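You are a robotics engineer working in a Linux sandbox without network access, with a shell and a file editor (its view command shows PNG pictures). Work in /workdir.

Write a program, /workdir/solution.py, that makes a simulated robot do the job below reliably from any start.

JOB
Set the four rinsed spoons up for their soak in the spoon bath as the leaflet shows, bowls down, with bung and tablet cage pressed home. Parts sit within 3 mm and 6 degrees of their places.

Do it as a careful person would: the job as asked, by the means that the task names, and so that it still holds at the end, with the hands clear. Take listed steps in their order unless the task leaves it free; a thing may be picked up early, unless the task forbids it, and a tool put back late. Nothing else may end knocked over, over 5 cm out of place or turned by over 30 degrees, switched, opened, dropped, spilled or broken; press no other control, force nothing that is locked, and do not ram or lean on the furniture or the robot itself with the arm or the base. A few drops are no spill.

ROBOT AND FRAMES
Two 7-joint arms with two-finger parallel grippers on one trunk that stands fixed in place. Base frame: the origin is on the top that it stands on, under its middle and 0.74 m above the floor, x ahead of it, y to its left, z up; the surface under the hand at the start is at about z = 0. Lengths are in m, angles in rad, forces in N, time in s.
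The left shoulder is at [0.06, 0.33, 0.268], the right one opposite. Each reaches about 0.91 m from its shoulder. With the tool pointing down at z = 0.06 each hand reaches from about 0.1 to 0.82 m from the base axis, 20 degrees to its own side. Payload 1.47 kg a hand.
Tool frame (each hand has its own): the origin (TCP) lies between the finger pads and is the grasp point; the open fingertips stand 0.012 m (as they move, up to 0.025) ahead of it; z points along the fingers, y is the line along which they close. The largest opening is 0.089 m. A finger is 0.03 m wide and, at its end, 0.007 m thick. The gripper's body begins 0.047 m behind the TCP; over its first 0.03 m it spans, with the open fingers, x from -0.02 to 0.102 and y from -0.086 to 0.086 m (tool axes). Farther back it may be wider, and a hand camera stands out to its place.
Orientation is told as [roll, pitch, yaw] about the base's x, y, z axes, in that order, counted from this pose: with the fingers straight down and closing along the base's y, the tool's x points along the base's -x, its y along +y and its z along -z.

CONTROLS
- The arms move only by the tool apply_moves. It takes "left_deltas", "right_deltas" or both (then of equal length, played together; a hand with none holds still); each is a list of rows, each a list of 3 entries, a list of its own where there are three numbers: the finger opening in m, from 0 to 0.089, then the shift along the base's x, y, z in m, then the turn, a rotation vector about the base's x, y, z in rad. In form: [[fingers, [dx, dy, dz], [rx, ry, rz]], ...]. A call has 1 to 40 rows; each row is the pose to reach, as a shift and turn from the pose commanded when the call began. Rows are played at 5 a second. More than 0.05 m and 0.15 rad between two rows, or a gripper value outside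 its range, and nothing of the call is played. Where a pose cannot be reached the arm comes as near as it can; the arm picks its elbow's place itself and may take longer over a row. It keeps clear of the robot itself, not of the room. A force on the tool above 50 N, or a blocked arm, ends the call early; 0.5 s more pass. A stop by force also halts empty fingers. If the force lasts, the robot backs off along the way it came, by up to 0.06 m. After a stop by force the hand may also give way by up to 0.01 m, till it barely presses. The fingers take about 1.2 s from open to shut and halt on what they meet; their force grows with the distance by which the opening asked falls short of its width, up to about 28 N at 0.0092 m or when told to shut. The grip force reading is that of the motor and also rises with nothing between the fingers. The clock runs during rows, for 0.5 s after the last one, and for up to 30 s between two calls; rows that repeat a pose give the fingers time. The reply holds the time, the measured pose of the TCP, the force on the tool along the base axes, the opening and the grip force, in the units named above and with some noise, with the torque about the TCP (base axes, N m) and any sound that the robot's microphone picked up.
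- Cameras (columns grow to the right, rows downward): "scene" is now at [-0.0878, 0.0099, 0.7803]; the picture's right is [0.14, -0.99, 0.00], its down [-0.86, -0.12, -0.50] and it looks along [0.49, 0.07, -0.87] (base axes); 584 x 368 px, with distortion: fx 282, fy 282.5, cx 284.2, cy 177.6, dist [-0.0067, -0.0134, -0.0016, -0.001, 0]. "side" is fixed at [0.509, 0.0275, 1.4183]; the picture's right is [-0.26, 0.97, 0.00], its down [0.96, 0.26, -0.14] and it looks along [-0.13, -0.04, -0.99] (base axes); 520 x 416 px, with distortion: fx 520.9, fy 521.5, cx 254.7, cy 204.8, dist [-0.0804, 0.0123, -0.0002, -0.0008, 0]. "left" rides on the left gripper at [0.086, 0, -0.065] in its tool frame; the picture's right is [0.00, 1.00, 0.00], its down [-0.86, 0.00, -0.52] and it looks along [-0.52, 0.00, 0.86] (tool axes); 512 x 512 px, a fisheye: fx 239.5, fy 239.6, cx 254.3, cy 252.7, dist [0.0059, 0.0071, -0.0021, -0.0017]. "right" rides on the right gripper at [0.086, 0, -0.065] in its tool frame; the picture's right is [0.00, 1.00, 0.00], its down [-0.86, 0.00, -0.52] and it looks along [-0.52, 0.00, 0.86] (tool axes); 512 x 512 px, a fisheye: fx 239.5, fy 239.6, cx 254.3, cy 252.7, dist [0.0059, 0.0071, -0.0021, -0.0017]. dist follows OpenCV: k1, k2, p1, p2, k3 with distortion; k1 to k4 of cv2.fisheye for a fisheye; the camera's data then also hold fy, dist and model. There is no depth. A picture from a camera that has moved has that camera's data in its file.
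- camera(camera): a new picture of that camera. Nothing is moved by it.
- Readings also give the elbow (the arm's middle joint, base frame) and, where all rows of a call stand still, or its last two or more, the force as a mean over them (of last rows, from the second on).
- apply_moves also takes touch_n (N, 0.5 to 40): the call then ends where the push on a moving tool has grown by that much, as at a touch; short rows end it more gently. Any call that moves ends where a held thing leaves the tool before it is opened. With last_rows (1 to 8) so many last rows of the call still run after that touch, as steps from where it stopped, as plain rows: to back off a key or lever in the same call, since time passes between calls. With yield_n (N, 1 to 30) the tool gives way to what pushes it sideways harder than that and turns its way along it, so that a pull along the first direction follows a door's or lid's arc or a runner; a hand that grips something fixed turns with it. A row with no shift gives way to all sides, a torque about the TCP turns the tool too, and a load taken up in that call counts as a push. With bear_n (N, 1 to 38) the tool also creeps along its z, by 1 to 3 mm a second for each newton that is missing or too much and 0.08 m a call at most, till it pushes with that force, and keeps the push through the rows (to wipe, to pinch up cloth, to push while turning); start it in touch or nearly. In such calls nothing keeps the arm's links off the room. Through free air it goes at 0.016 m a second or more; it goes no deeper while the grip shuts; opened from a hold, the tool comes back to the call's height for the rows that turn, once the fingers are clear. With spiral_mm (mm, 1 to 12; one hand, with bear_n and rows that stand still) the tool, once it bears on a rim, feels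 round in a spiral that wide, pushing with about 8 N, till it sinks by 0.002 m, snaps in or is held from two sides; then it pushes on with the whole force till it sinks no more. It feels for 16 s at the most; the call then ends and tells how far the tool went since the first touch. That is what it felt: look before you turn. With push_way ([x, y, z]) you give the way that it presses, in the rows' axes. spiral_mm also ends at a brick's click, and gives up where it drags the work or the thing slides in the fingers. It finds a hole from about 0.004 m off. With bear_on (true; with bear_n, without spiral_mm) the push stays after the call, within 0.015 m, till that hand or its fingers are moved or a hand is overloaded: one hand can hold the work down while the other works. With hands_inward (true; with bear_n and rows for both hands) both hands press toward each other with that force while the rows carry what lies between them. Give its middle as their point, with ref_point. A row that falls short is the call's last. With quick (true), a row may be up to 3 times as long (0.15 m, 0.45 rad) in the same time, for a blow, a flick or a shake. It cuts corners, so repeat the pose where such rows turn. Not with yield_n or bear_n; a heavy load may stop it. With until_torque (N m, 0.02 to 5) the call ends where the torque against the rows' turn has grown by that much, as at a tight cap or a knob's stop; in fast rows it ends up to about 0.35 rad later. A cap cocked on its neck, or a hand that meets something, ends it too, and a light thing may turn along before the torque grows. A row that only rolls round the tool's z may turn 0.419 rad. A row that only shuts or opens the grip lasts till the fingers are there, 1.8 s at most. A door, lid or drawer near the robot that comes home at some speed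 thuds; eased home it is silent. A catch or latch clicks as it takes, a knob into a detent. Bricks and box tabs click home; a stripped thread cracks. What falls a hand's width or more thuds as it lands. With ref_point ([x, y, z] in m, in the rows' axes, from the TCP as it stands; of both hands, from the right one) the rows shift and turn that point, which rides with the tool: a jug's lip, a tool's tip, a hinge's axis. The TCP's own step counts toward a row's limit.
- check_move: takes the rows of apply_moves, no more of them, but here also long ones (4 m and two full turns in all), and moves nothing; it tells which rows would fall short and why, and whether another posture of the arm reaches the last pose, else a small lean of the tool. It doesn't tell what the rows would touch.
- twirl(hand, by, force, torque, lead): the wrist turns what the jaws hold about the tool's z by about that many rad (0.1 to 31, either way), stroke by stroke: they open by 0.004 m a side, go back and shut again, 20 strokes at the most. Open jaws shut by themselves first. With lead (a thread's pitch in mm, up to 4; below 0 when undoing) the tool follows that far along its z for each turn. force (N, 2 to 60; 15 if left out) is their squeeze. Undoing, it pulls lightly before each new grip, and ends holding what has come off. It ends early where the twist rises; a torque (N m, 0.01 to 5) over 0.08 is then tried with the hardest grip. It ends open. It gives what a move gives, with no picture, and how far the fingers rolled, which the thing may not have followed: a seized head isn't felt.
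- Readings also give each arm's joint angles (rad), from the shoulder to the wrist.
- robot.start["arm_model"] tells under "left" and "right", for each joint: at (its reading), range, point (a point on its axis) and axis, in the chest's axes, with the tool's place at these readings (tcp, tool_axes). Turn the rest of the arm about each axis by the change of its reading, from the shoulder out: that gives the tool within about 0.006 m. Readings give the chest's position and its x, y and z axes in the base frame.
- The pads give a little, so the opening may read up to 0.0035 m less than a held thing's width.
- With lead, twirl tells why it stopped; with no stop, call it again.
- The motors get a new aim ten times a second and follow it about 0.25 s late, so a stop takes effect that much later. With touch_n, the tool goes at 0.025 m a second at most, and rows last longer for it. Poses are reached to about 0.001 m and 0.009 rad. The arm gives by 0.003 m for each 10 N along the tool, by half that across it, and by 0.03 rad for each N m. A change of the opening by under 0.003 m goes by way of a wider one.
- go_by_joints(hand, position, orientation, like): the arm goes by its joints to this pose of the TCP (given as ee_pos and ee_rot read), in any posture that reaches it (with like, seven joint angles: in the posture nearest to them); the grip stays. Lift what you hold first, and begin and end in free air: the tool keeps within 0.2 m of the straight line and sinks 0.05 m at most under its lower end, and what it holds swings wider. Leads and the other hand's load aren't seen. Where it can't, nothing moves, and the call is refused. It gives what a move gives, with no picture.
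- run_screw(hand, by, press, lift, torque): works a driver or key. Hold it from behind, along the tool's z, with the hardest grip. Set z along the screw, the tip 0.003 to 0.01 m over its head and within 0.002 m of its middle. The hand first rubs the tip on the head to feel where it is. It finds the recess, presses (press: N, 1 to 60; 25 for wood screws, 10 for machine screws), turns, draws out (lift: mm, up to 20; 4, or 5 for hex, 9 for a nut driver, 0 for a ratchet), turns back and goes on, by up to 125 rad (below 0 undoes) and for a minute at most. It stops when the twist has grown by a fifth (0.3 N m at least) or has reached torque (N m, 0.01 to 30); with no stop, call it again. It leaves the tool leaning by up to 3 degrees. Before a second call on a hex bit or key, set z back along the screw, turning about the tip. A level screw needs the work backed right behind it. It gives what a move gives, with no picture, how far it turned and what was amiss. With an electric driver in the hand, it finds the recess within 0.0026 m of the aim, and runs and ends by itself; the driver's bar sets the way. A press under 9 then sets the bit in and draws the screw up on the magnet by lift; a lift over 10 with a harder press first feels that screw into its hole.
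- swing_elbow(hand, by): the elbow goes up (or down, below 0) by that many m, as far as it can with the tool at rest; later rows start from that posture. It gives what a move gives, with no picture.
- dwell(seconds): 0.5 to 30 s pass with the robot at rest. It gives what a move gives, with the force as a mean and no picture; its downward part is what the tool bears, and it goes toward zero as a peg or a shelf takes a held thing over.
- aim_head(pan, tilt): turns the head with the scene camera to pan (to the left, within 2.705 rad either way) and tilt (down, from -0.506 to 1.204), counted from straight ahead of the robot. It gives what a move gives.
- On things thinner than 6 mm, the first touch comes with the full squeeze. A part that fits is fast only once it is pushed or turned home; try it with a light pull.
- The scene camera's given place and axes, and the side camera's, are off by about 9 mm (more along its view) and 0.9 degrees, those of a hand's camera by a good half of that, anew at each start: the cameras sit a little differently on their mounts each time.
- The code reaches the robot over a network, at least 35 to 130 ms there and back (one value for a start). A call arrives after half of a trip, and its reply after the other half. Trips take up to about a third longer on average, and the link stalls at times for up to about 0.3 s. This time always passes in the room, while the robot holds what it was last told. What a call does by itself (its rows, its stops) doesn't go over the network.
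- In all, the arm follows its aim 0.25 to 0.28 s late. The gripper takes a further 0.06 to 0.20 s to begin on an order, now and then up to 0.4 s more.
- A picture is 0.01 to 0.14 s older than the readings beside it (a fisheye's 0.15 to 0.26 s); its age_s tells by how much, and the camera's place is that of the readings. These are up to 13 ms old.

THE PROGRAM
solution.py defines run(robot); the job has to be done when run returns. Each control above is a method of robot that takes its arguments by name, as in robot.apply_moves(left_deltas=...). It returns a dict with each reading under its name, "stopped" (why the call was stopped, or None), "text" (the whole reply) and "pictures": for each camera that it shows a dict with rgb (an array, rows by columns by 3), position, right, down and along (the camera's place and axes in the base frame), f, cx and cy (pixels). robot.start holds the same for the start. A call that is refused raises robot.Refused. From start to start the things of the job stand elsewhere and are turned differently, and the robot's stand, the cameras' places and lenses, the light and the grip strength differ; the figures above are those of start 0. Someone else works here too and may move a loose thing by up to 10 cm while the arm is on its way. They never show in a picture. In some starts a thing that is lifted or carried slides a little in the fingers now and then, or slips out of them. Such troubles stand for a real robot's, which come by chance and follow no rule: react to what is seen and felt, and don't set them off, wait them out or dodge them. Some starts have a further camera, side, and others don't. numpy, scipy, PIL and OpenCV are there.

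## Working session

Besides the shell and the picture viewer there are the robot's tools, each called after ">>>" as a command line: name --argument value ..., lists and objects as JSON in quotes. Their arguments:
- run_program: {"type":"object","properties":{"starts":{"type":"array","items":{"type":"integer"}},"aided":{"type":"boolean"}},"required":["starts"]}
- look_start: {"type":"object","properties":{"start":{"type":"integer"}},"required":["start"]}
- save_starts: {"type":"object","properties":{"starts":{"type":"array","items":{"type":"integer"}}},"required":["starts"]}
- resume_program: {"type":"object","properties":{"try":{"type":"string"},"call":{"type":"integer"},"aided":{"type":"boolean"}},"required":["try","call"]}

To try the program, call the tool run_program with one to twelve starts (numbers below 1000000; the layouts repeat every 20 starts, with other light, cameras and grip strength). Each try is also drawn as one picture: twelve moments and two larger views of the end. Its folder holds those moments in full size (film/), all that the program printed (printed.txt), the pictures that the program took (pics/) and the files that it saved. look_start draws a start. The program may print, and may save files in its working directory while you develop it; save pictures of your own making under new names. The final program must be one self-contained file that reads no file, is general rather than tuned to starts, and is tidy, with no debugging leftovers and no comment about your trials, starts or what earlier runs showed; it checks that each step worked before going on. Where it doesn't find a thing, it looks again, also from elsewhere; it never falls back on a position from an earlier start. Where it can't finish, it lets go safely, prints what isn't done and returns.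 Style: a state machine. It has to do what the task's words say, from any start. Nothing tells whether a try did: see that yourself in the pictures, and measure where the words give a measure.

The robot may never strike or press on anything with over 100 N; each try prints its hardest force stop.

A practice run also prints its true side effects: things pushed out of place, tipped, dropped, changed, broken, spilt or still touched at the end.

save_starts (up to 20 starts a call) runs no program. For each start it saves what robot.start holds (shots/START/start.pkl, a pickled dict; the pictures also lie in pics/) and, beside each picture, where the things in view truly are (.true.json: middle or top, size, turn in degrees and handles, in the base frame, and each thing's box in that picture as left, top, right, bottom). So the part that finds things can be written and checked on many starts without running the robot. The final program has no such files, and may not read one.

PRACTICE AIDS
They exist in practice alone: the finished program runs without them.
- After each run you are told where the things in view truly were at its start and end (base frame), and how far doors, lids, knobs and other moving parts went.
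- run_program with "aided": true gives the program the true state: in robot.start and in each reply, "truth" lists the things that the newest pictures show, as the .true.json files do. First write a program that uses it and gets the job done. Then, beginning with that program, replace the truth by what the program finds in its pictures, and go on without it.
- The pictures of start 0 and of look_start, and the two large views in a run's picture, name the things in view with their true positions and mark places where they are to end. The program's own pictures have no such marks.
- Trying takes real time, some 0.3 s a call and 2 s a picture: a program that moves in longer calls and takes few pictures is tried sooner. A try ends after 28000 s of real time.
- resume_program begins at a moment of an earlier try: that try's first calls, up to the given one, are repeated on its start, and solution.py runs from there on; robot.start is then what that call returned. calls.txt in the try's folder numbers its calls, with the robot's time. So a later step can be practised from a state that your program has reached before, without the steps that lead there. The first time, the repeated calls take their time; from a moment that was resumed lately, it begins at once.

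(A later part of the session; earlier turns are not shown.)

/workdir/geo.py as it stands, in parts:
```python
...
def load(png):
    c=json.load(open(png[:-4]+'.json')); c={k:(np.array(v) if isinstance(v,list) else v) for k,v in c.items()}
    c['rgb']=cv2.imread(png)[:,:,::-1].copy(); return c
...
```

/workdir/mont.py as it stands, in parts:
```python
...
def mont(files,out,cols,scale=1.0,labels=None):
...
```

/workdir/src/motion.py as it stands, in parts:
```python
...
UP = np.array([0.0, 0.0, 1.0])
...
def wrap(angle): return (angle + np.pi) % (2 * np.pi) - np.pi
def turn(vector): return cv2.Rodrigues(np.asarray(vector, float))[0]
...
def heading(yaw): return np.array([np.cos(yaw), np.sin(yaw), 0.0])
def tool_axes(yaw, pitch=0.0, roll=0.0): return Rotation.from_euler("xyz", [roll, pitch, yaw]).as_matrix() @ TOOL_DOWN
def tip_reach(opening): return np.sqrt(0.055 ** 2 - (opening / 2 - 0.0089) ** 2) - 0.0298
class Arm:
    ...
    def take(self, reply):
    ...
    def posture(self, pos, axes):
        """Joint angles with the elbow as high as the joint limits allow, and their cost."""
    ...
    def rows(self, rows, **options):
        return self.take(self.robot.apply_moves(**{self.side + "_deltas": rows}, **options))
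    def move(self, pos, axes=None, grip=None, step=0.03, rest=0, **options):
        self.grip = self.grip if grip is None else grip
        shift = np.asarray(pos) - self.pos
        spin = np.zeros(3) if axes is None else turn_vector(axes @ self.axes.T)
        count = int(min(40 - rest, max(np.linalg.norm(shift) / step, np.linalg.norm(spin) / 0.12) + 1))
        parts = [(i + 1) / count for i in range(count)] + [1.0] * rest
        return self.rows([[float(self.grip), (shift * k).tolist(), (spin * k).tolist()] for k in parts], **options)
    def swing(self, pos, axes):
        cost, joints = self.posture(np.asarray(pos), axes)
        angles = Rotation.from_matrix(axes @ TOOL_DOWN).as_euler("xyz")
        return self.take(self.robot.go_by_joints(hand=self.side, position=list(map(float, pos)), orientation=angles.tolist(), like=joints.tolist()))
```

```bash
cd /workdir && cat solution.py && cat fit0.py && cat ba.py | head -60 && ls runs runs/006_start0 runs/006_start0/pics
```

```text
import numpy as np, cv2
from scipy.spatial.transform import Rotation
UP = np.array([0.0, 0.0, 1.0])
TOOL_DOWN = np.diag([-1.0, 1.0, -1.0])
def wrap(angle): return (angle + np.pi) % (2 * np.pi) - np.pi
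def turn(vector): return cv2.Rodrigues(np.asarray(vector, float))[0]
def turn_vector(matrix): return Rotation.from_matrix(matrix).as_rotvec()
def heading(yaw): return np.array([np.cos(yaw), np.sin(yaw), 0.0])
def tool_axes(yaw, pitch=0.0, roll=0.0): return Rotation.from_euler("xyz", [roll, pitch, yaw]).as_matrix() @ TOOL_DOWN
def tip_reach(opening): return np.sqrt(0.055 ** 2 - (opening / 2 - 0.0089) ** 2) - 0.0298
class Arm:
    def __init__(self, robot, side):
        self.robot, self.side = robot, side
        self.model = {k: np.array(v) for k, v in robot.start["arm_model"][side].items()}
        self.chest = np.array(robot.start["chest position"])
        self.shoulder = self.model["point"][0] + self.chest
        self.grip = 0.089
        self.take(robot.start)
    def take(self, reply):
        self.reply = reply
        self.pos = np.array(reply[self.side + "_ee_pos"])
        roll, pitch, self.yaw = reply[self.side + "_ee_rot"]
        self.axes = tool_axes(self.yaw, pitch, roll)
        self.width = reply[self.side + "_grip_width"]
        self.joints = np.array(reply[self.side + "_joint angles"])
        self.force = np.array(reply.get(self.side + "_mean force", reply[self.side + "_ft_force"]))
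        self.torque = np.array(reply[self.side + "_torque"])
        return reply
    def forward(self, joints):
        m, rot, shift, lines = self.model, np.eye(3), self.chest.copy(), []
        for point, axis, angle in zip(m["point"], m["axis"], joints - m["at"]):
            lines.append((rot @ point + shift, rot @ axis))
            step = turn(axis * angle)
            rot, shift = rot @ step, shift + rot @ (point - step @ point)
        pos = rot @ m["tcp"] + shift
        points, axes = map(np.array, zip(*lines))
        return pos, rot @ m["tool_axes"].T, np.vstack([np.cross(axes, pos - points).T, axes.T])
    def posture(self, pos, axes):
        """Joint angles with the elbow as high as the joint limits allow, and their cost."""
        mirror = -self.model["axis"][0][2]
        bearing = np.arctan2(*(pos - self.shoulder)[1::-1])
        yaw = np.arctan2(-axes[0, 1], axes[1, 1])
        low, high = self.model["range"].T + np.array([[0.1], [-0.1]])
        best = (np.inf, None)
        for swivel in (0.0, -0.7):
            q = np.array([-mirror * bearing - swivel, -0.3, swivel, 2.2, swivel / 2, 1.2, mirror * wrap(yaw - bearing + np.pi)])
            for step in range(40):
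                p, r, jac = self.forward(q)
                error = np.r_[pos - p, cv2.Rodrigues(axes @ r.T)[0].ravel()]
                weight = np.array([0, 0, 1, 0, 1, 0, 0]) + 400.0 * ((q < low) | (q > high))
                wish = np.where(weight > 1, np.clip(q, low, high), 0) - q
                dq = np.linalg.solve(1e6 * jac.T @ jac + np.diag(weight + 2), 1e6 * jac.T @ error + weight * wish)
                q = q + dq * min(1.0, 0.4 / np.abs(dq).max())
                if np.abs(dq).max() < 0.004:
                    break
            excess = np.maximum(low - q, q - high).max()
            if np.linalg.norm(error) < 0.002 and excess < 0.06:
                cost = q[2] ** 2 + q[4] ** 2 + 4 * max(0, abs(q[6]) - 2.5) + 4 * max(0, 0.9 - q[3]) + 2 * max(0, q[3] - 2.8)
                best = min(best, (cost, q), key=lambda b: b[0])
                if cost < 0.3:
                    break
        return best
    def rows(self, rows, **options):
        return self.take(self.robot.apply_moves(**{self.side + "_deltas": rows}, **options))
    def move(self, pos, axes=None, grip=None, step=0.03, rest=0, **options):
        self.grip = self.grip if grip is None else grip
        shift = np.asarray(pos) - self.pos
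        spin = np.zeros(3) if axes is None else turn_vector(axes @ self.axes.T)
        count = int(min(40 - rest, max(np.linalg.norm(shift) / step, np.linalg.norm(spin) / 0.12) + 1))
        parts = [(i + 1) / count for i in range(count)] + [1.0] * rest
        return self.rows([[float(self.grip), (shift * k).tolist(), (spin * k).tolist()] for k in parts], **options)
    def swing(self, pos, axes):
        cost, joints = self.posture(np.asarray(pos), axes)
        angles = Rotation.from_matrix(axes @ TOOL_DOWN).as_euler("xyz")
        return self.take(self.robot.go_by_joints(hand=self.side, position=list(map(float, pos)), orientation=angles.tolist(), like=joints.tolist()))
CAMERA = np.array([0.086, 0.0, -0.065])
def show(a,tag):
    pass
def look_from(a,eye,rel,pitch):
    bearing=np.arctan2(*(eye-a.shoulder)[1::-1])
    axes=tool_axes(bearing+rel,pitch);pos=eye-axes@CAMERA
    try: a.swing(pos,axes)
    except a.robot.Refused as e: print('refused',e);return
    show(a,'look');p=a.pos
    a.take(a.robot.dwell(seconds=0.5))
    a.robot.camera(camera=a.side)
def park(a):
    s=np.sign(a.shoulder[1]);a.swing([0.30,0.50*s,0.36],tool_axes(s*1.9));show(a,'park')
def run(robot):
    A=[Arm(robot,s) for s in ('left','right')]
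    b=[t for t in robot.start['truth'] if t['name']=='spoon bath'][0];c=np.array(b['centre'])*[1,1,0]
    for a in A: park(a)
    for a in A:
        s=np.sign(a.shoulder[1])
        for eye,rel,pitch in (([.40,.38*s,.37],2.2,.3),([.30,.2*s,.35],np.pi,.2),([.44,.16*s,.35],1.5,.3),([.27,0,.34],2.2,.3)):
            look_from(a,np.array(eye),rel*s,pitch)
        bearing=np.arctan2(*(c-a.shoulder)[1::-1])
        for rel,d,h,pitch in ((1.0,.07,.20,0),(2.4,.0,.24,.45),(3.9,.07,.19,0),(5.2,.02,.22,.3)):
            eye=c-d*heading(bearing+rel*s)+h*UP
            look_from(a,eye,rel*s,pitch)
        park(a)
from ba import *
from scipy.ndimage import map_coordinates,gaussian_filter1d
np.set_printoptions(linewidth=200,suppress=True,precision=3)
def seg(a,b,n,inward):
    P=np.linspace(a,b,n);T=np.tile(np.subtract(b,a)/np.linalg.norm(np.subtract(b,a)),(n,1));return P,T,np.tile(inward,(n,1))
def circ(x,y,z,r,n):
    a=np.arange(n)*2*np.pi/n;N=-np.stack([np.cos(a),np.sin(a),0*a],1)
    return np.array([x,y,z])-r*N,np.stack([-np.sin(a),np.cos(a),0*a],1),N
def chan(c):
    r=c['rgb'].astype(np.float32)+6
    l=np.log(r);return dict(lum=np.log(r.mean(2)),lin=r.mean(2)/100,green=l[...,1]-(l[...,0]+l[...,2])/2,blue=l[...,2]-(l[...,0]+l[...,1])/2,red=l[...,0]-(l[...,1]+l[...,2])/2)
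def usable(uv):
    u,v=uv[...,0],uv[...,1]
    return (np.hypot(u-255,v-255)<248)&(v<415)&~((v>285)&((u<195)|(u>320)))
def place(p,P,vec=False):
    c,s=np.cos(p[2]),np.sin(p[2]);Q=P@np.array([[c,s,0],[-s,c,0],[0,0,1]]);return Q if vec else Q+[p[0],p[1],0]
def measure(c,ch,P,T,N,kind,rng,thr):
    uv=proj(c,P);t=proj(c,P+1e-4*T)-uv;t/=np.linalg.norm(t,axis=1)[:,None];n=np.stack([-t[:,1],t[:,0]],1)
    n*=np.sign(np.sum(n*(proj(c,P+1e-4*N)-uv),1))[:,None]
    s=np.arange(-rng-3,rng+3.01,0.25)
    pr=0
    for k in (-1,0,1):
        q=uv[:,None]+s[None,:,None]*n[:,None]+k*t[:,None];pr=pr+map_coordinates(ch,[q[...,1],q[...,0]],order=1)/3
    d=gaussian_filter1d(pr,3,axis=1,order=1)*4 if kind=='edge' else -gaussian_filter1d(pr,5,axis=1,order=2)*16
    d=d[:,12:-12];s=s[12:-12];k=np.clip(d.argmax(1),1,len(s)-2);i=np.arange(len(k));a,b,e=d[i,k-1],d[i,k],d[i,k+1]
    ok=(b>=a)&(b>=e)&(b>thr)&usable(uv)
    off=s[k]+0.25*0.5*(a-e)/np.minimum(a-2*b+e,-1e-9)
    return uv+off[:,None]*n,n,ok
def fit(cs,model,p0,free,rngs=(6,4,3,2,2,2),perview=False):
    p=dict(p0);CH=[chan(c) for c in cs]
    def cams(p): return [corrected(c,np.array([p[k] for k in HE])) for c in cs]
    for rng in rngs:
        obs=[];C=cams(p);m=model(p)
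        for i,c in enumerate(C):
            for j,(P,T,N,ch,kind,thr) in enumerate(m):
                obs.append((i,j)+measure(c,CH[i][ch],P,T,N,kind,rng,thr))
        def res(p):
            C=cams(p);m=model(p);Rs=[axes(c) for c in C]
            return np.concatenate([np.sum((proj(C[i],m[j][0][ok],Rs[i])-q[ok])*n[ok],1) for i,j,q,n,ok in obs])
        e=res(p);J=np.stack([(res({**p,k:p[k]+1e-6})-e)/1e-6 for k in free],1);x=np.zeros(len(free))
        for _ in range(8):
            r=e+J@x;w=1/(1+(r/(rng/5))**2);H=J.T@(J*w[:,None]);x-=np.linalg.solve(H+1e-3*np.eye(len(x)),J.T@(w*r))
        for k,v in zip(free,x): p[k]+=v
    e=res(p);sd=0.3*np.sqrt(np.diag(np.linalg.inv(H+1e-3*np.eye(len(x)))))
    print('n',len(e),'med',np.median(abs(e)).round(3),' '.join(f'{k}={p[k]*1000:.2f}({s*1000:.2f})' for k,s in zip(free,sd)))
    if perview:
        k=0;tab=np.zeros((len(cs),len(m)))
        for i,j,q,n,ok in obs:
            tab[i,j]=np.median(e[k:k+ok.sum()]) if ok.sum()>3 else np.nan;k+=ok.sum()
        print(tab.round(2))
    return p,cams(p)
HE=['tx','ty','tz','rx','ry','rz','df','dcx','dcy']
def bath(p):
    o=[];z=p['zr']
    for a,b,s in ((p['ai'],p['bi'],-1),(p['ao'],p['bo'],1)):
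        for g in (1,-1):
            o.append(seg([g*a,-.09,z],[g*a,.09,z],40,[-g*s,0,0])+('lum','edge',0.02))
            o.append(seg([-.09,g*b,z],[.09,g*b,z],40,[0,-g*s,0])+('lum','edge',0.02))
    o.append(circ(p['gx'],p['gy'],p['gz'],p['gr'],40)+('green','ridge',0.01))
    P,T,N=circ(p['dx'],p['dy'],p['dz'],p['dr'],30);o.append((P,T,-N,'lin','edge',0.05))
    q=(p['x'],p['y'],p['a'])
    return [(place(q,m[0]),place(q,m[1],1),place(q,m[2],1))+m[3:] for m in o]
P0={**{k:0. for k in HE},**dict(zr=.052,ai=.103,bi=.105,ao=.110,bo=.112,gx=-.046,gy=-.018,gz=.004,gr=.015,dx=.055,dy=.006,dz=.004,dr=.011)}
if __name__=='__main__':
    fs=sorted(glob.glob('/workdir/runs/003_start3/pics/*_right.png'))[11:21];cs=[load(f) for f in fs]
    p={**P0,'tx':-.007,'x':.249,'y':.03,'a':np.radians(-92)}
    D='ai bi ao bo gx gy gz gr dx dy dz dr'.split()
    p,_=fit(cs,bath,p,HE[:6]+['x','y','a']+D,perview=True)
    p,_=fit(cs,bath,p,HE[:6]+['x','y','a','zr']+D)
    p,_=fit(cs,bath,p,HE+['x','y','a','zr']+D,perview=True)
from geo import *
import sys,itertools,time
def corrected(c,x):
    R=axes(c);c2=dict(c)
    Rn=Rot.from_rotvec(x[3:6]).as_matrix()@R
    c2['position']=c['position']+R.T@x[:3];c2['right'],c2['down'],c2['along']=Rn
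    if len(x)>6: c2['f']=c['f']*(1+x[6]);c2['fy']=c['fy']*(1+x[6]);c2['cx']=c['cx']+x[7]*240;c2['cy']=c['cy']+x[8]*240
    return c2
def feats(c):
    g=cv2.cvtColor(c['rgb'],cv2.COLOR_RGB2GRAY);g=cv2.createCLAHE(2,(4,4)).apply(g)
    m=np.zeros(g.shape,np.uint8);cv2.circle(m,(254,252),245,255,-1);m[415:]=0;m[295:,:190]=0;m[295:,325:]=0
    k,d=cv2.SIFT_create(contrastThreshold=0.02,enable_precise_upscale=True).detectAndCompute(g,m)
    return np.array([p.pt for p in k]),d
def matches(cs):
    F=[feats(c) for c in cs];I=[];J=[];A=[];B=[]
    for i,j in itertools.combinations(range(len(cs)),2):
        if np.linalg.norm(cs[j]['position']-cs[i]['position'])<0.02: continue
        ms=cv2.BFMatcher().knnMatch(F[i][1],F[j][1],k=2);ms=[a for a,b in ms if a.distance<0.7*b.distance]
        for a in ms: I.append(i);J.append(j);A.append(F[i][0][a.queryIdx]);B.append(F[j][0][a.trainIdx])
    return map(np.array,(I,J,A,B))
def calib(cs,ns=(6,9)):
    I,J,A,B=matches(cs)
    def res(x):
        c2=[corrected(c,x) for c in cs];Rs=np.array([[c['right'],c['down'],c['along']] for c in c2]);T=np.array([c['position'] for c in c2])
        ra=np.einsum('ni,nij->nj',ray(c2[0],A,np.eye(3)),Rs[I]);rb=np.einsum('ni,nij->nj',ray(c2[0],B,np.eye(3)),Rs[J])
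        t=T[J]-T[I];t/=np.linalg.norm(t,axis=1)[:,None];na,nb=np.cross(t,ra),np.cross(t,rb)
        return 240*np.sum(na*rb,1)/np.sqrt(np.sum(na**2,1)+np.sum(nb**2,1))
    for n in ns:
        x=np.zeros(n)
        for fs in (4,3,2,2,1,1,.5,.5,.5,.3,.3,.3,.3,.3):
            e=res(x);Jm=np.stack([(res(x+1e-6*d)-e)/1e-6 for d in np.eye(n)],1);w=1/(1+(e/fs)**2)**2
            H=Jm.T@(Jm*w[:,None]);x=x-np.linalg.solve(H,Jm.T@(w*e))
        e=res(x);e0=res(np.zeros(n));ok=abs(e)<1.5
        print(len(e),ok.sum(),'median',np.median(abs(e0[ok])).round(3),np.median(abs(e[ok])).round(3),'x',np.round(x*1000,2),'sd',np.round(1000*0.25*np.sqrt(np.diag(np.linalg.inv(H))),2),flush=True)
    return x
if __name__=='__main__':
    np.set_printoptions(linewidth=200,suppress=True)
    cs=[load(f) for f in sorted(glob.glob(sys.argv[1]))]
    calib(cs);calib(cs[11:]);calib(cs[:11])
runs:
002_start0
003_start3
004_start3
005_start5
006_start0
006_start10
006_start12
006_start13
006_start14
006_start15
006_start17
006_start2
006_start4
006_start6
006_start7

runs/006_start0:
calls.txt
film
film.png
pics
printed.txt
solution.py

runs/006_start0/pics:
000_left.json
000_left.png
000_right.json
000_right.png
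000_scene.json
000_scene.png
000_side.json
000_side.png
006_left.json
006_left.png
010_left.json
010_left.png
013_left.json
013_left.png
017_left.json
017_left.png
020_left.json
020_left.png
024_left.json
024_left.png
028_left.json
028_left.png
031_left.json
031_left.png
036_right.json
036_right.png
040_right.json
040_right.png
043_right.json
043_right.png
047_right.json
047_right.png
050_right.json
050_right.png
054_right.json
054_right.png
058_right.json
058_right.png
061_right.json
061_right.png
```

```bash
cd /workdir && python -c "
from mont import *
import glob
fs=sorted(glob.glob('runs/006_start0/pics/0*_left.png'))[1:]+sorted(glob.glob('runs/006_start0/pics/0*_right.png'))[1:]
mont(fs[:4]+fs[8:12],'pics/a.png',4,0.9)
mont(fs[4:8]+fs[12:],'pics/b.png',4,0.9)
"; cat shots/0/pics/000_scene.true.json | head -c 5000; ls shots/0 shots/0/pics; cat runs/006_start0/pics/006_left.json
```

```text
{"time_s": 0.0, "things": [{"name": "spoon bath", "centre": [0.282, 0.022, 0.026], "size": [0.21, 0.214, 0.052], "yaw": -107.0, "tilt": 0, "foot_top_z": [0.0, 0.052], "box": [253, 154, 350, 246]}, {"name": "sterilising tablet", "centre": [0.466, -0.031, 0.007], "size": [0.023, 0.023, 0.013], "yaw": -120.0, "tilt": 0, "foot_top_z": [0.0, 0.013], "box": [320, 150, 327, 158]}, {"name": "blue comb", "centre": [0.334, 0.18, 0.021], "size": [0.202, 0.005, 0.034], "yaw": 0.0, "tilt": 0, "foot_top_z": [0.004, 0.038], "box": [246, 150, 260, 210]}, {"name": "white comb", "centre": [0.334, 0.225, 0.021], "size": [0.202, 0.005, 0.034], "yaw": 0.0, "tilt": 0, "foot_top_z": [0.004, 0.038], "box": [231, 148, 248, 209]}, {"name": "steel weight bar", "centre": [0.367, 0.308, 0.019], "size": [0.202, 0.008, 0.038], "yaw": -15.0, "tilt": 0, "foot_top_z": [0.0, 0.038], "box": [201, 145, 234, 194]},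 {"name": "white dosing spoon", "centre": [0.334, -0.207, 0.034], "size": [0.19, 0.039, 0.022], "yaw": 0.0, "tilt": 180, "foot_top_z": [0.023, 0.045], "box": [372, 165, 386, 222]}, {"name": "brown dosing spoon", "centre": [0.334, -0.317, 0.034], "size": [0.19, 0.039, 0.022], "yaw": 0.0, "tilt": 180, "foot_top_z": [0.023, 0.045], "box": [407, 169, 424, 226]}, {"name": "brown dosing spoon", "centre": [0.334, -0.152, 0.034], "size": [0.19, 0.039, 0.022], "yaw": 0.0, "tilt": 180, "foot_top_z": [0.023, 0.045], "box": [354, 163, 367, 219]}, {"name": "red dosing spoon", "centre": [0.334, -0.262, 0.034], "size": [0.19, 0.039, 0.022], "yaw": 0.0, "tilt": 180, "foot_top_z": [0.023, 0.045], "box": [389, 167, 405, 224]}, {"name": "drain bung", "centre": [0.515, -0.161, 0.008], "size": [0.027, 0.027, 0.017], "yaw": 136.0, "tilt": 0, "foot_top_z": [0.0, 0.017], "box": [359, 143, 367, 150]}, {"name": "tablet cage", "centre": [0.591, 0.338, 0.009], "size": [0.037, 0.037, 0.017], "yaw": 83.0, "tilt": 0, "foot_top_z": [0.0, 0.017], "box": [219, 110, 231, 121]}, {"name": "handle board", "centre": [0.449, 0.435, 0.089], "size": [0.173, 0.005, 0.17], "yaw": 0.0, "tilt": 0, "foot_top_z": [0.004, 0.174], "box": [164, 98, 195, 165]}, {"name": "short divider", "centre": [0.449, 0.475, 0.037], "size": [0.113, 0.005, 0.066], "yaw": 0.0, "tilt": 0, "foot_top_z": [0.004, 0.07], "box": [164, 118, 176, 156]}, {"name": "short divider", "centre": [0.449, 0.515, 0.037], "size": [0.113, 0.005, 0.066], "yaw": 0.0, "tilt": 0, "foot_top_z": [0.004, 0.07], "box": [152, 117, 171, 155]}, {"name": "green bottle cap", "centre": [0.286, 0.38, 0.008], "size": [0.038, 0.038, 0.015], "yaw": 90.0, "tilt": 0, "foot_top_z": [0.0, 0.015], "box": [182, 181, 195, 194]}, {"name": "green bottle cap", "centre": [0.286, 0.45,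 0.008], "size": [0.038, 0.038, 0.015], "yaw": 90.0, "tilt": 0, "foot_top_z": [0.0, 0.015], "box": [161, 178, 175, 191]}]}shots/0:
pics
start.pkl

shots/0/pics:
000_left.json
000_left.png
000_left.true.json
000_right.json
000_right.png
000_right.true.json
000_scene.json
000_scene.png
000_scene.true.json
000_side.json
000_side.png
000_side.true.json
{"position": [0.399, 0.3795, 0.369], "right": [-0.7176, -0.6964, 0.0003], "down": [-0.6756, 0.6964, 0.2422], "along": [-0.169, 0.1736, -0.9702], "f": 239.5, "cx": 254.3, "cy": 252.7, "fy": 239.6, "dist": [0.0059, 0.0071, -0.0021, -0.0017], "model": "fisheye", "age_s": 0.17}
```

View /workdir/pics/a.png

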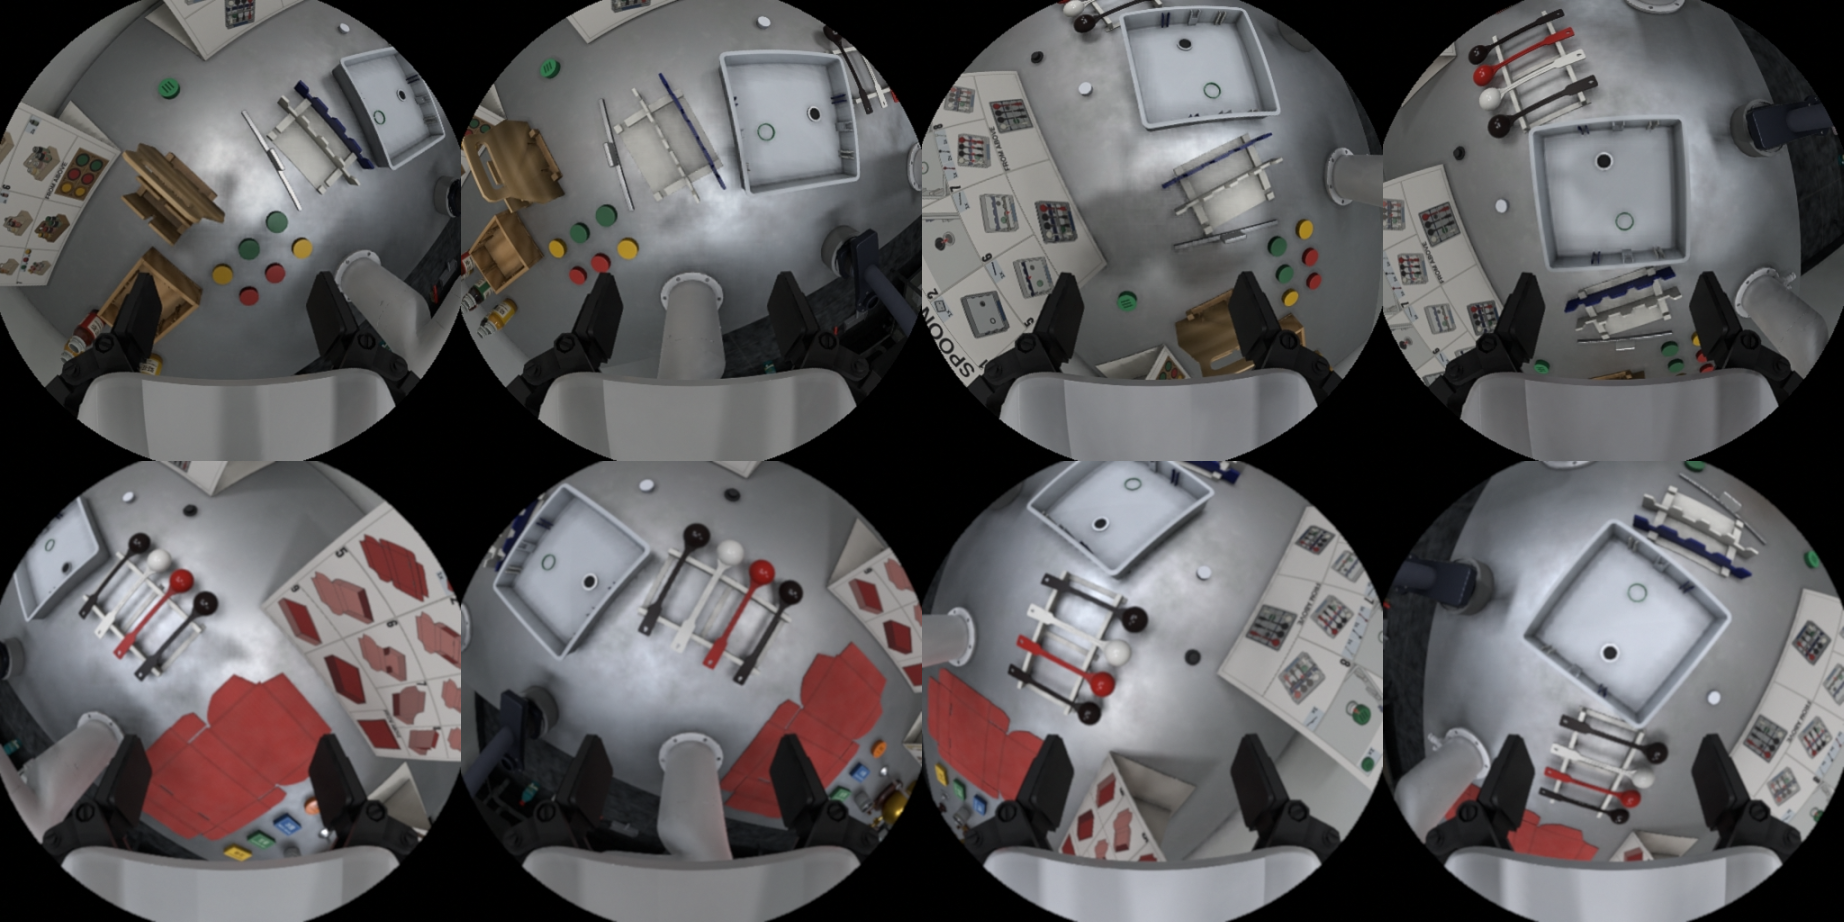

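View /workdir/pics/b.png

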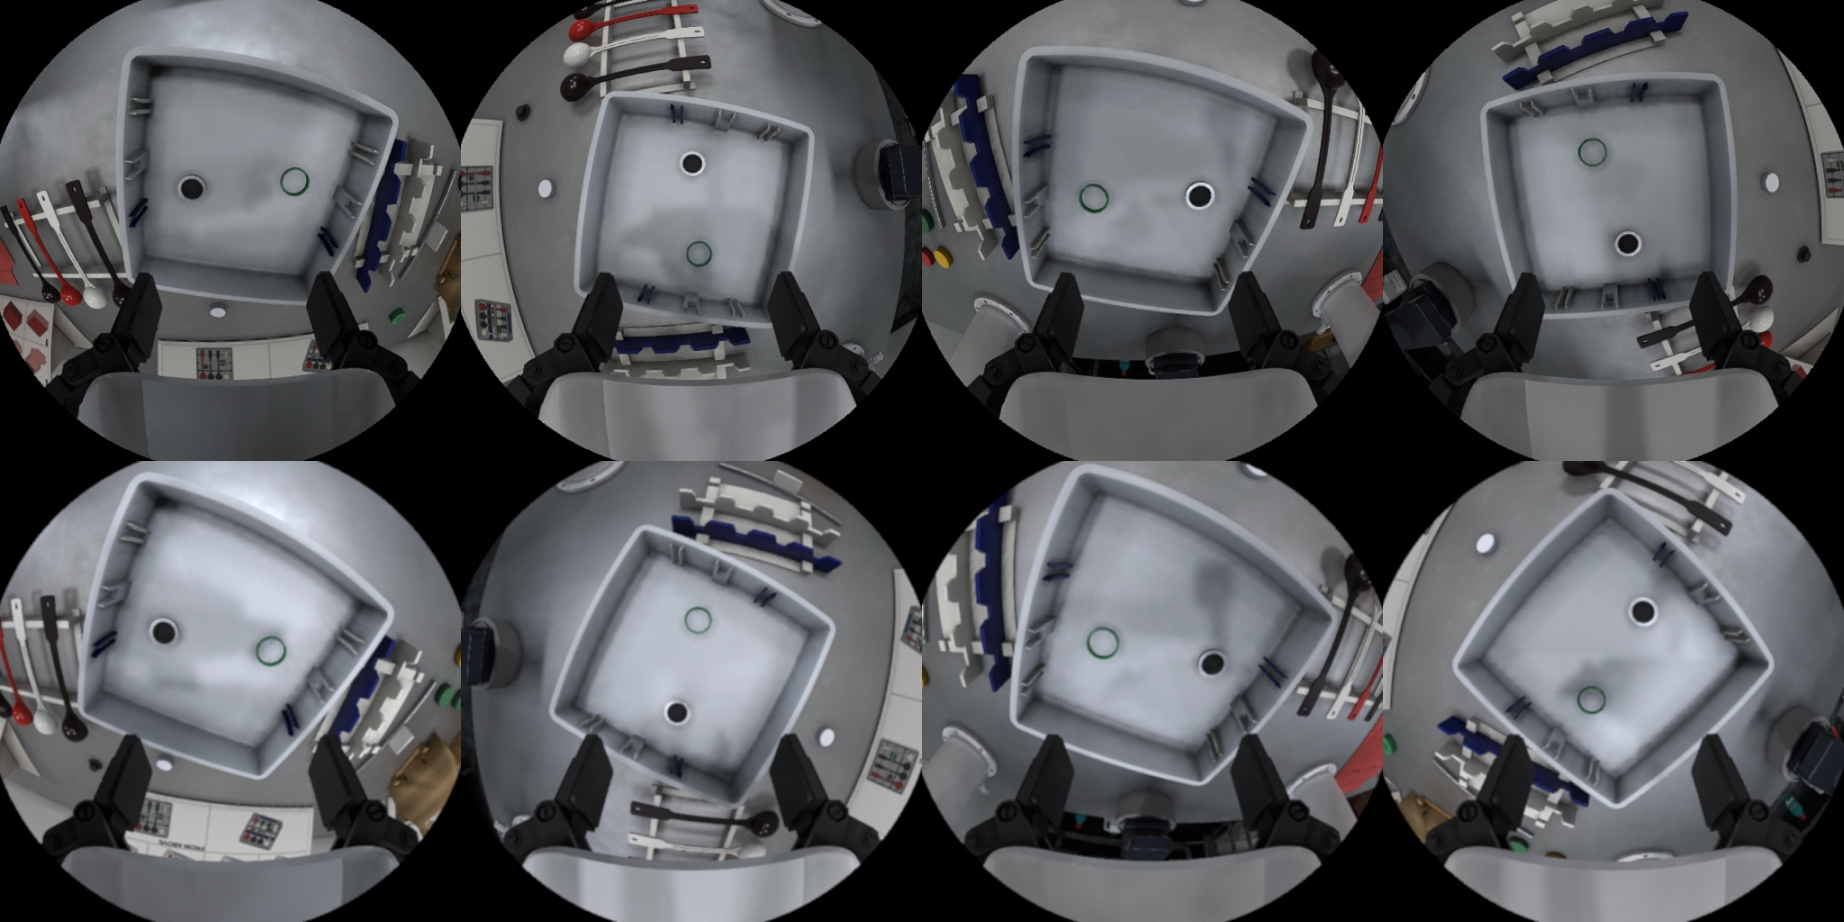

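```bash
cd /workdir && cp solution.py src/survey.py && python - <<'E'
import pickle,numpy as np
s=pickle.load(open('shots/0/start.pkl','rb'))
print(s.keys())
for k,v in s['arm_model']['left'].items(): print(k,np.round(v,3).tolist())
print(s['text'][:1500])
E
cat > src/mech.py <<'E'
CAMERA = np.array([0.086, 0.0, -0.065])
def truth(robot,name,k=0):
    t=[t for t in robot.camera(camera='scene')['truth'] if t['name']==name] or [t for t in robot.start['truth'] if t['name']==name]
    t.sort(key=lambda t:-t['centre'][1]);return t
def log(a,tag):
    r=a.reply;extra=[l for l in r['text'].split('\n') if 'sound' in l or 'click' in l or 'thud' in l]
    print(tag,'t',r['time'],(a.pos*1000).round(1),'w',round(a.width*1000,1),'F',a.force.round(1),'T',a.torque,'stop',(r['stopped'] or '')[:70],extra)
def settle(a,pos,axes):
    for i in range(4):
        a.move(pos,axes,rest=1)
        if np.linalg.norm(a.pos-pos)<0.0005: break
def park(a):
    s=np.sign(a.shoulder[1]);a.swing([0.30,0.50*s,0.36],tool_axes(s*1.9))
def snap(a): a.take(a.robot.dwell(seconds=0.5));a.robot.camera(camera=a.side)
def run(robot):
    A={s:Arm(robot,s) for s in ('left','right')}
    for a in A.values(): park(a)
    jobs=[('drain bung',(50.3,9.05),.016,8,13.5,.040),('sterilising tablet',(-48.3,-16),.023,3.5,7.5,.045),('tablet cage',(-48.3,-16),.037,4,8,.058),
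      ('blue comb',(0,33),.005,12,16,.028),('white comb',(0,-67),.005,12,16,.028),
      ('white dosing spoon',(-70.5,12),.0095,21,21,.028),('brown dosing spoon',(-23.5,12),.0095,21,21,.028),('brown dosing spoon',(23.5,12),.0095,21,21,.028),('red dosing spoon',(70.5,12),.0095,21,21,.028),
      ('steel weight bar',(0,-17),.0065,14,43,.028)]
    last=None
    for name,(bx,by),w,tip,tip2,op in jobs:
        b=truth(robot,'spoon bath')[0];bc=np.array(b['centre'])*[1,1,0];ba=np.radians(b['yaw'])
        t=[t for t in truth(robot,name) if np.linalg.norm((np.array(t['centre'])-bc)[:2])>.12][0]
        print('==',name,t['centre'],t['yaw'],'bath',b['centre'],b['yaw'])
        c=np.array(t['centre'])*[1,1,0];ya=np.radians(t['yaw'])
        a=A['left' if c[1]>0 else 'right']
        if last not in (None,a): park(last)
        last=a
        if 'spoon' in name: c=c+.012*heading(ya)
        g=c+UP*(tip/1000+tip_reach(w)+(t['foot_top_z'][0] if 'spoon' not in name else 0))
        d=bc+turn(UP*ba)@np.array([bx,by,0])/1000+UP*(tip2/1000+tip_reach(w))
        if w>.012: opts=[(y,y2) for y in np.arange(8)*np.pi/4 for y2 in [y]]
        elif 'spoon' in name: opts=[(ya+k,ba+np.pi/2+k) for k in (0,np.pi)]
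        else: opts=[(ya+k,ba+j) for k in (0,np.pi) for j in (0,np.pi)]
        y1,y2=min(opts,key=lambda o:a.posture(g,tool_axes(o[0]))[0]+a.posture(d,tool_axes(o[1]))[0]+.05*abs(wrap(o[0]-np.pi)))
        R1,R2=tool_axes(y1),tool_axes(y2)
        a.move(a.pos,grip=op)
        a.swing([g[0],g[1],.17],R1);snap(a)
        a.move(g+UP*.045,R1,rest=1);snap(a)
        settle(a,g+UP*.025,R1)
        a.move(g,R1,step=.004,touch_n=5);log(a,'down')
        settle(a,g,R1);snap(a)
        a.move(a.pos,grip=0.0);a.move(a.pos,rest=1);log(a,'grip');snap(a)
        a.move([g[0],g[1],.12],R1,step=.015);log(a,'lift');snap(a)
        a.move([g[0],g[1],.16],R1)
        a.swing([d[0],d[1],.15],R2);log(a,'swing');snap(a)
        settle(a,d+UP*(.02 if w>.012 else .05 if 'comb' in name else .035),R2);snap(a);log(a,'above')
        a.move(d-UP*.003,R2,step=.002,touch_n=4);log(a,'touch');print('   left',((a.pos-d)*1000).round(1))
        if name in('drain bung','tablet cage'):
            for f in (8,15,25,35):
                a.rows([[0.0,[0,0,0],[0,0,0]]]*8,bear_n=f);log(a,'bear%d'%f)
        snap(a)
        a.move(a.pos+UP*.0005,grip=w+.009,rest=3);log(a,'open')
        a.move([a.pos[0],a.pos[1],.12],R2,step=.015);snap(a)
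        print('   now',[(t['centre'],t['yaw'],t['tilt'],t['foot_top_z']) for t in a.robot.camera(camera=a.side)['truth'] if t['name']==name],'want',d.round(4),np.degrees(ba).round())
        a.move([a.pos[0],a.pos[1],.18],R2)
    park(last)
E
cat src/motion.py src/mech.py > solution.py
```

```text
dict_keys(['stopped', 'text', 'time', 'left_ee_pos', 'left_ee_rot', 'left_ft_force', 'left_torque', 'left_grip_width', 'left_finger_force', 'left_joint angles', 'left_elbow', 'right_ee_pos', 'right_ee_rot', 'right_ft_force', 'right_torque', 'right_grip_width', 'right_finger_force', 'right_joint angles', 'right_elbow', 'chest position', 'chest axes', 'head pan, tilt', 'pictures', 'arm_model'])
at [1.29, -0.535, -1.034, 2.129, -0.468, 1.334, -2.698]
range [[-3.054, 3.054], [-2.025, 2.059], [-3.054, 3.054], [-0.052, 3.159], [-3.054, 3.054], [-1.658, 3.107], [-3.054, 3.054]]
point [[0.06, 0.33, 0.0], [0.06, 0.33, 0.0], [0.019, 0.474, 0.252], [0.068, 0.464, 0.266], [0.399, 0.346, 0.253], [0.399, 0.346, 0.253], [0.468, 0.313, 0.156]]
axis [[0.0, 0.0, -1.0], [0.961, 0.277, 0.0], [0.141, -0.49, -0.86], [0.287, 0.852, -0.438], [-0.878, 0.416, 0.234], [0.429, 0.904, 0.001], [-0.0, -0.0, 1.0]]Traceback (most recent call last):
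  File "<stdin>", line 4, in <module>
    return _wrapfunc(a, 'round', decimals=decimals, out=out)
    return _wrapit(obj, method, *args, **kwds)
    result = getattr(arr, method)(*args, **kwds)
numpy._core._exceptions._UFuncOutputCastingError: Cannot cast ufunc 'multiply' output from dtype('float64') to dtype('bool') with casting rule 'same_kind'
```

>>> run_program --starts '[0]' --aided true

```text
start 0: the program ran to its end; ended at 492 s after 461 calls; force stops 0; side effects: none; picture: runs/007_start0/film.png
truly, at the start (base frame, m): spoon bath middle [0.282, 0.022, 0.026], turned -107.0 degrees; sterilising tablet middle [0.466, -0.031, 0.007], turned -120.0 degrees; blue comb middle [0.334, 0.18, 0.021], turned 0.0 degrees; white comb middle [0.334, 0.225, 0.021], turned 0.0 degrees; steel weight bar middle [0.367, 0.308, 0.019], turned -15.0 degrees; white dosing spoon middle [0.334, -0.207, 0.034], turned 0.0 degrees; brown dosing spoon middle [0.334, -0.317, 0.034], turned 0.0 degrees; brown dosing spoon middle [0.334, -0.152, 0.034], turned 0.0 degrees; red dosing spoon middle [0.334, -0.262, 0.034], turned 0.0 degrees; drain bung middle [0.515, -0.161, 0.008], turned 136.0 degrees; tablet cage middle [0.591, 0.338, 0.009], turned 83.0 degrees; handle board middle [0.449, 0.435, 0.089], turned 0.0 degrees; short divider middle [0.449, 0.475, 0.037], turned 0.0 degrees; short divider middle [0.449, 0.515, 0.037], turned 0.0 degrees; green bottle cap middle [0.286, 0.38, 0.008], turned 90.0 degrees; green bottle cap middle [0.286, 0.45, 0.008], turned 90.0 degrees
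truly, at the end (base frame, m): spoon bath middle [0.279, 0.022, 0.026], turned -107.0 degrees; sterilising tablet middle [0.278, 0.072, 0.013], turned -120.0 degrees; blue comb middle [0.312, 0.012, 0.023], turned 73.0 degrees; white comb middle [0.216, 0.042, 0.023], turned 73.0 degrees; steel weight bar middle [0.264, 0.026, 0.05], turned -107.0 degrees; white dosing spoon middle [0.3, 0.09, 0.036], turned -17.0 degrees; brown dosing spoon middle [0.273, 0.0, 0.036], turned -17.0 degrees; brown dosing spoon middle [0.287, 0.045, 0.036], turned -17.0 degrees; red dosing spoon middle [0.259, -0.044, 0.036], turned -17.0 degrees; drain bung middle [0.273, -0.028, 0.015], turned 136.0 degrees; tablet cage middle [0.278, 0.073, 0.015], turned 80.0 degrees; handle board middle [0.449, 0.435, 0.089], turned 0.0 degrees; yellow bottle cap middle [0.286, 0.52, 0.008], turned 90.0 degrees; green bottle cap middle [0.286, 0.45, 0.008], turned 90.0 degrees; short divider middle [0.449, 0.515, 0.037], turned 0.0 degrees; short divider middle [0.449, 0.475, 0.037], turned 0.0 degrees
truly, parts that move: red gift box left lid wing turns from 90 (shut) to 0 (open) degrees: 0 at the start, 0 to 0 on the way, 0 at the end; red gift box lid turns from 90 (shut) to 0 (open) degrees: -0 at the start, -0 to -0 on the way, -0 at the end; red gift box left back ear turns from 90 (shut) to 0 (open) degrees: 0 at the start, 0 to 0 on the way, 0 at the end; red gift box back wall turns from 90 (shut) to 0 (open) degrees: -0 at the start, -0 to -0 on the way, -0 at the end; red gift box left side turns from 90 (shut) to 0 (open) degrees: 0 at the start, 0 to 0 on the way, 0 at the end; red gift box lid flap turns from 90 (shut) to 0 (open) degrees: 0 at the start, 0 to 0 on the way, 0 at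 the end
 [0. 0. 0.] stop  []
lift t 372.8 [ 347.2 -315.9  119.7] w 9.3 F [-0.2  0.   0.7] T [ 0.   -0.01 -0.02] stop  []
swing t 377.8 [284.7  -4.  150.1] w 9.3 F [-0.5  0.2  1. ] T [ 0.02 -0.03 -0.02] stop  []
above t 385.1 [284.9  -4.1  80.6] w 9.3 F [ 0.1  0.1 -0.2] T [0.02 0.01 0.05] stop  []
touch t 389.4 [284.8  -3.9  48.1] w 9.3 F [-0.7 -0.6 -0.9] T [-0.01  0.02  0.02] stop stopped in row 18 (right hand): the force on the tool changed by as mu []
   left [0.2 0.1 2.1]
open t 392.1 [284.8  -4.   48.1] w 18.0 F [ 0.1  0.1 -0.2] T [-0.01  0.03 -0.03] stop  []
   now [([0.274, -0.001, 0.036], -17.0, 180, [0.025, 0.047]), ([0.287, 0.044, 0.036], -17.0, 180, [0.025, 0.047])] want [ 0.2846 -0.004   0.046 ] -107.0
== red dosing spoon [0.334, -0.262, 0.034] 0.0 bath [0.28, 0.022, 0.026] -107.0
down t 408.6 [ 344.7 -261.8   45.2] w 28.1 F [ 0.  -0.2  0.1] T [-0.01 -0.02  0.02] stop  []
grip t 415.9 [ 346.1 -262.4   46.4] w 9.1 F [-0.   0.2 -0.1] T [0.04 0.01 0.  ] stop  []
lift t 418.7 [ 346.7 -261.5  119.2] w 9.1 F [ 0.8 -0.3 -0.4] T [0.02 0.01 0.  ] stop  []
swing t 423.5 [271.5 -48.9 150.2] w 9.1 F [ 0.2 -0.4 -0.4] T [ 0.02  0.03 -0.03] stop  []
above t 429.8 [271.  -48.4  81. ] w 9.1 F [-0.2  0.   0. ] T [-0.01  0.03  0.01] stop  []
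touch t 434.2 [271.5 -48.3  48.7] w 9.1 F [0.  0.3 0.8] T [0.01 0.03 0.01] stop stopped in row 19 (right hand): the force on the tool changed by as mu []
   left [0.6 0.6 2.7]
open t 437.1 [271.6 -48.3  48.9] w 18.0 F [-0.1 -0.4  0.7] T [ 0.02 -0.03 -0.01] stop  []
   now [([0.26, -0.045, 0.036], -17.0, 180, [0.025, 0.047])] want [ 0.2709 -0.0489  0.046 ] -107.0
== steel weight bar [0.367, 0.308, 0.019] -15.0 bath [0.28, 0.022, 0.026] -107.0
down t 457.8 [367.9 306.1  38.7] w 28.3 F [ 0.4 -0.1 -0.6] T [ 0.02 -0.01 -0.05] stop  []
grip t 465.5 [366.6 307.6  38.8] w 8.1 F [0.  0.1 0.2] T [-0.02 -0.1   0.01] stop  []
lift t 468.4 [367.  308.2 120.9] w 8.1 F [ 0.6  0.5 -1.9] T [-0.01 -0.01  0.03] stop  []
swing t 472.2 [262.8  26.6 150. ] w 8.1 F [ 0.3 -0.1 -1.7] T [0.01 0.03 0.05] stop  []
above t 478.5 [262.7  28.3 102.6] w 8.1 F [-0.1  0.  -2. ] T [ 0.01 -0.03  0.01] stop  []
touch t 482.7 [263.5  26.9  72.4] w 8.1 F [ 0.6  0.2 -2.1] T [0.01 0.01 0.06] stop stopped in row 18 (left hand): the force on the tool changed by as muc []
   left [-0.2 -0.1  4.5]
open t 485.4 [262.8  26.1  73.6] w 15.7 F [ 0.  -0.1  0. ] T [ 0.   -0.03 -0.01] stop  []
   now [([0.264, 0.026, 0.05], -107.0, 0, [0.031, 0.069])] want [0.2637 0.027  0.0679] -107.0
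```

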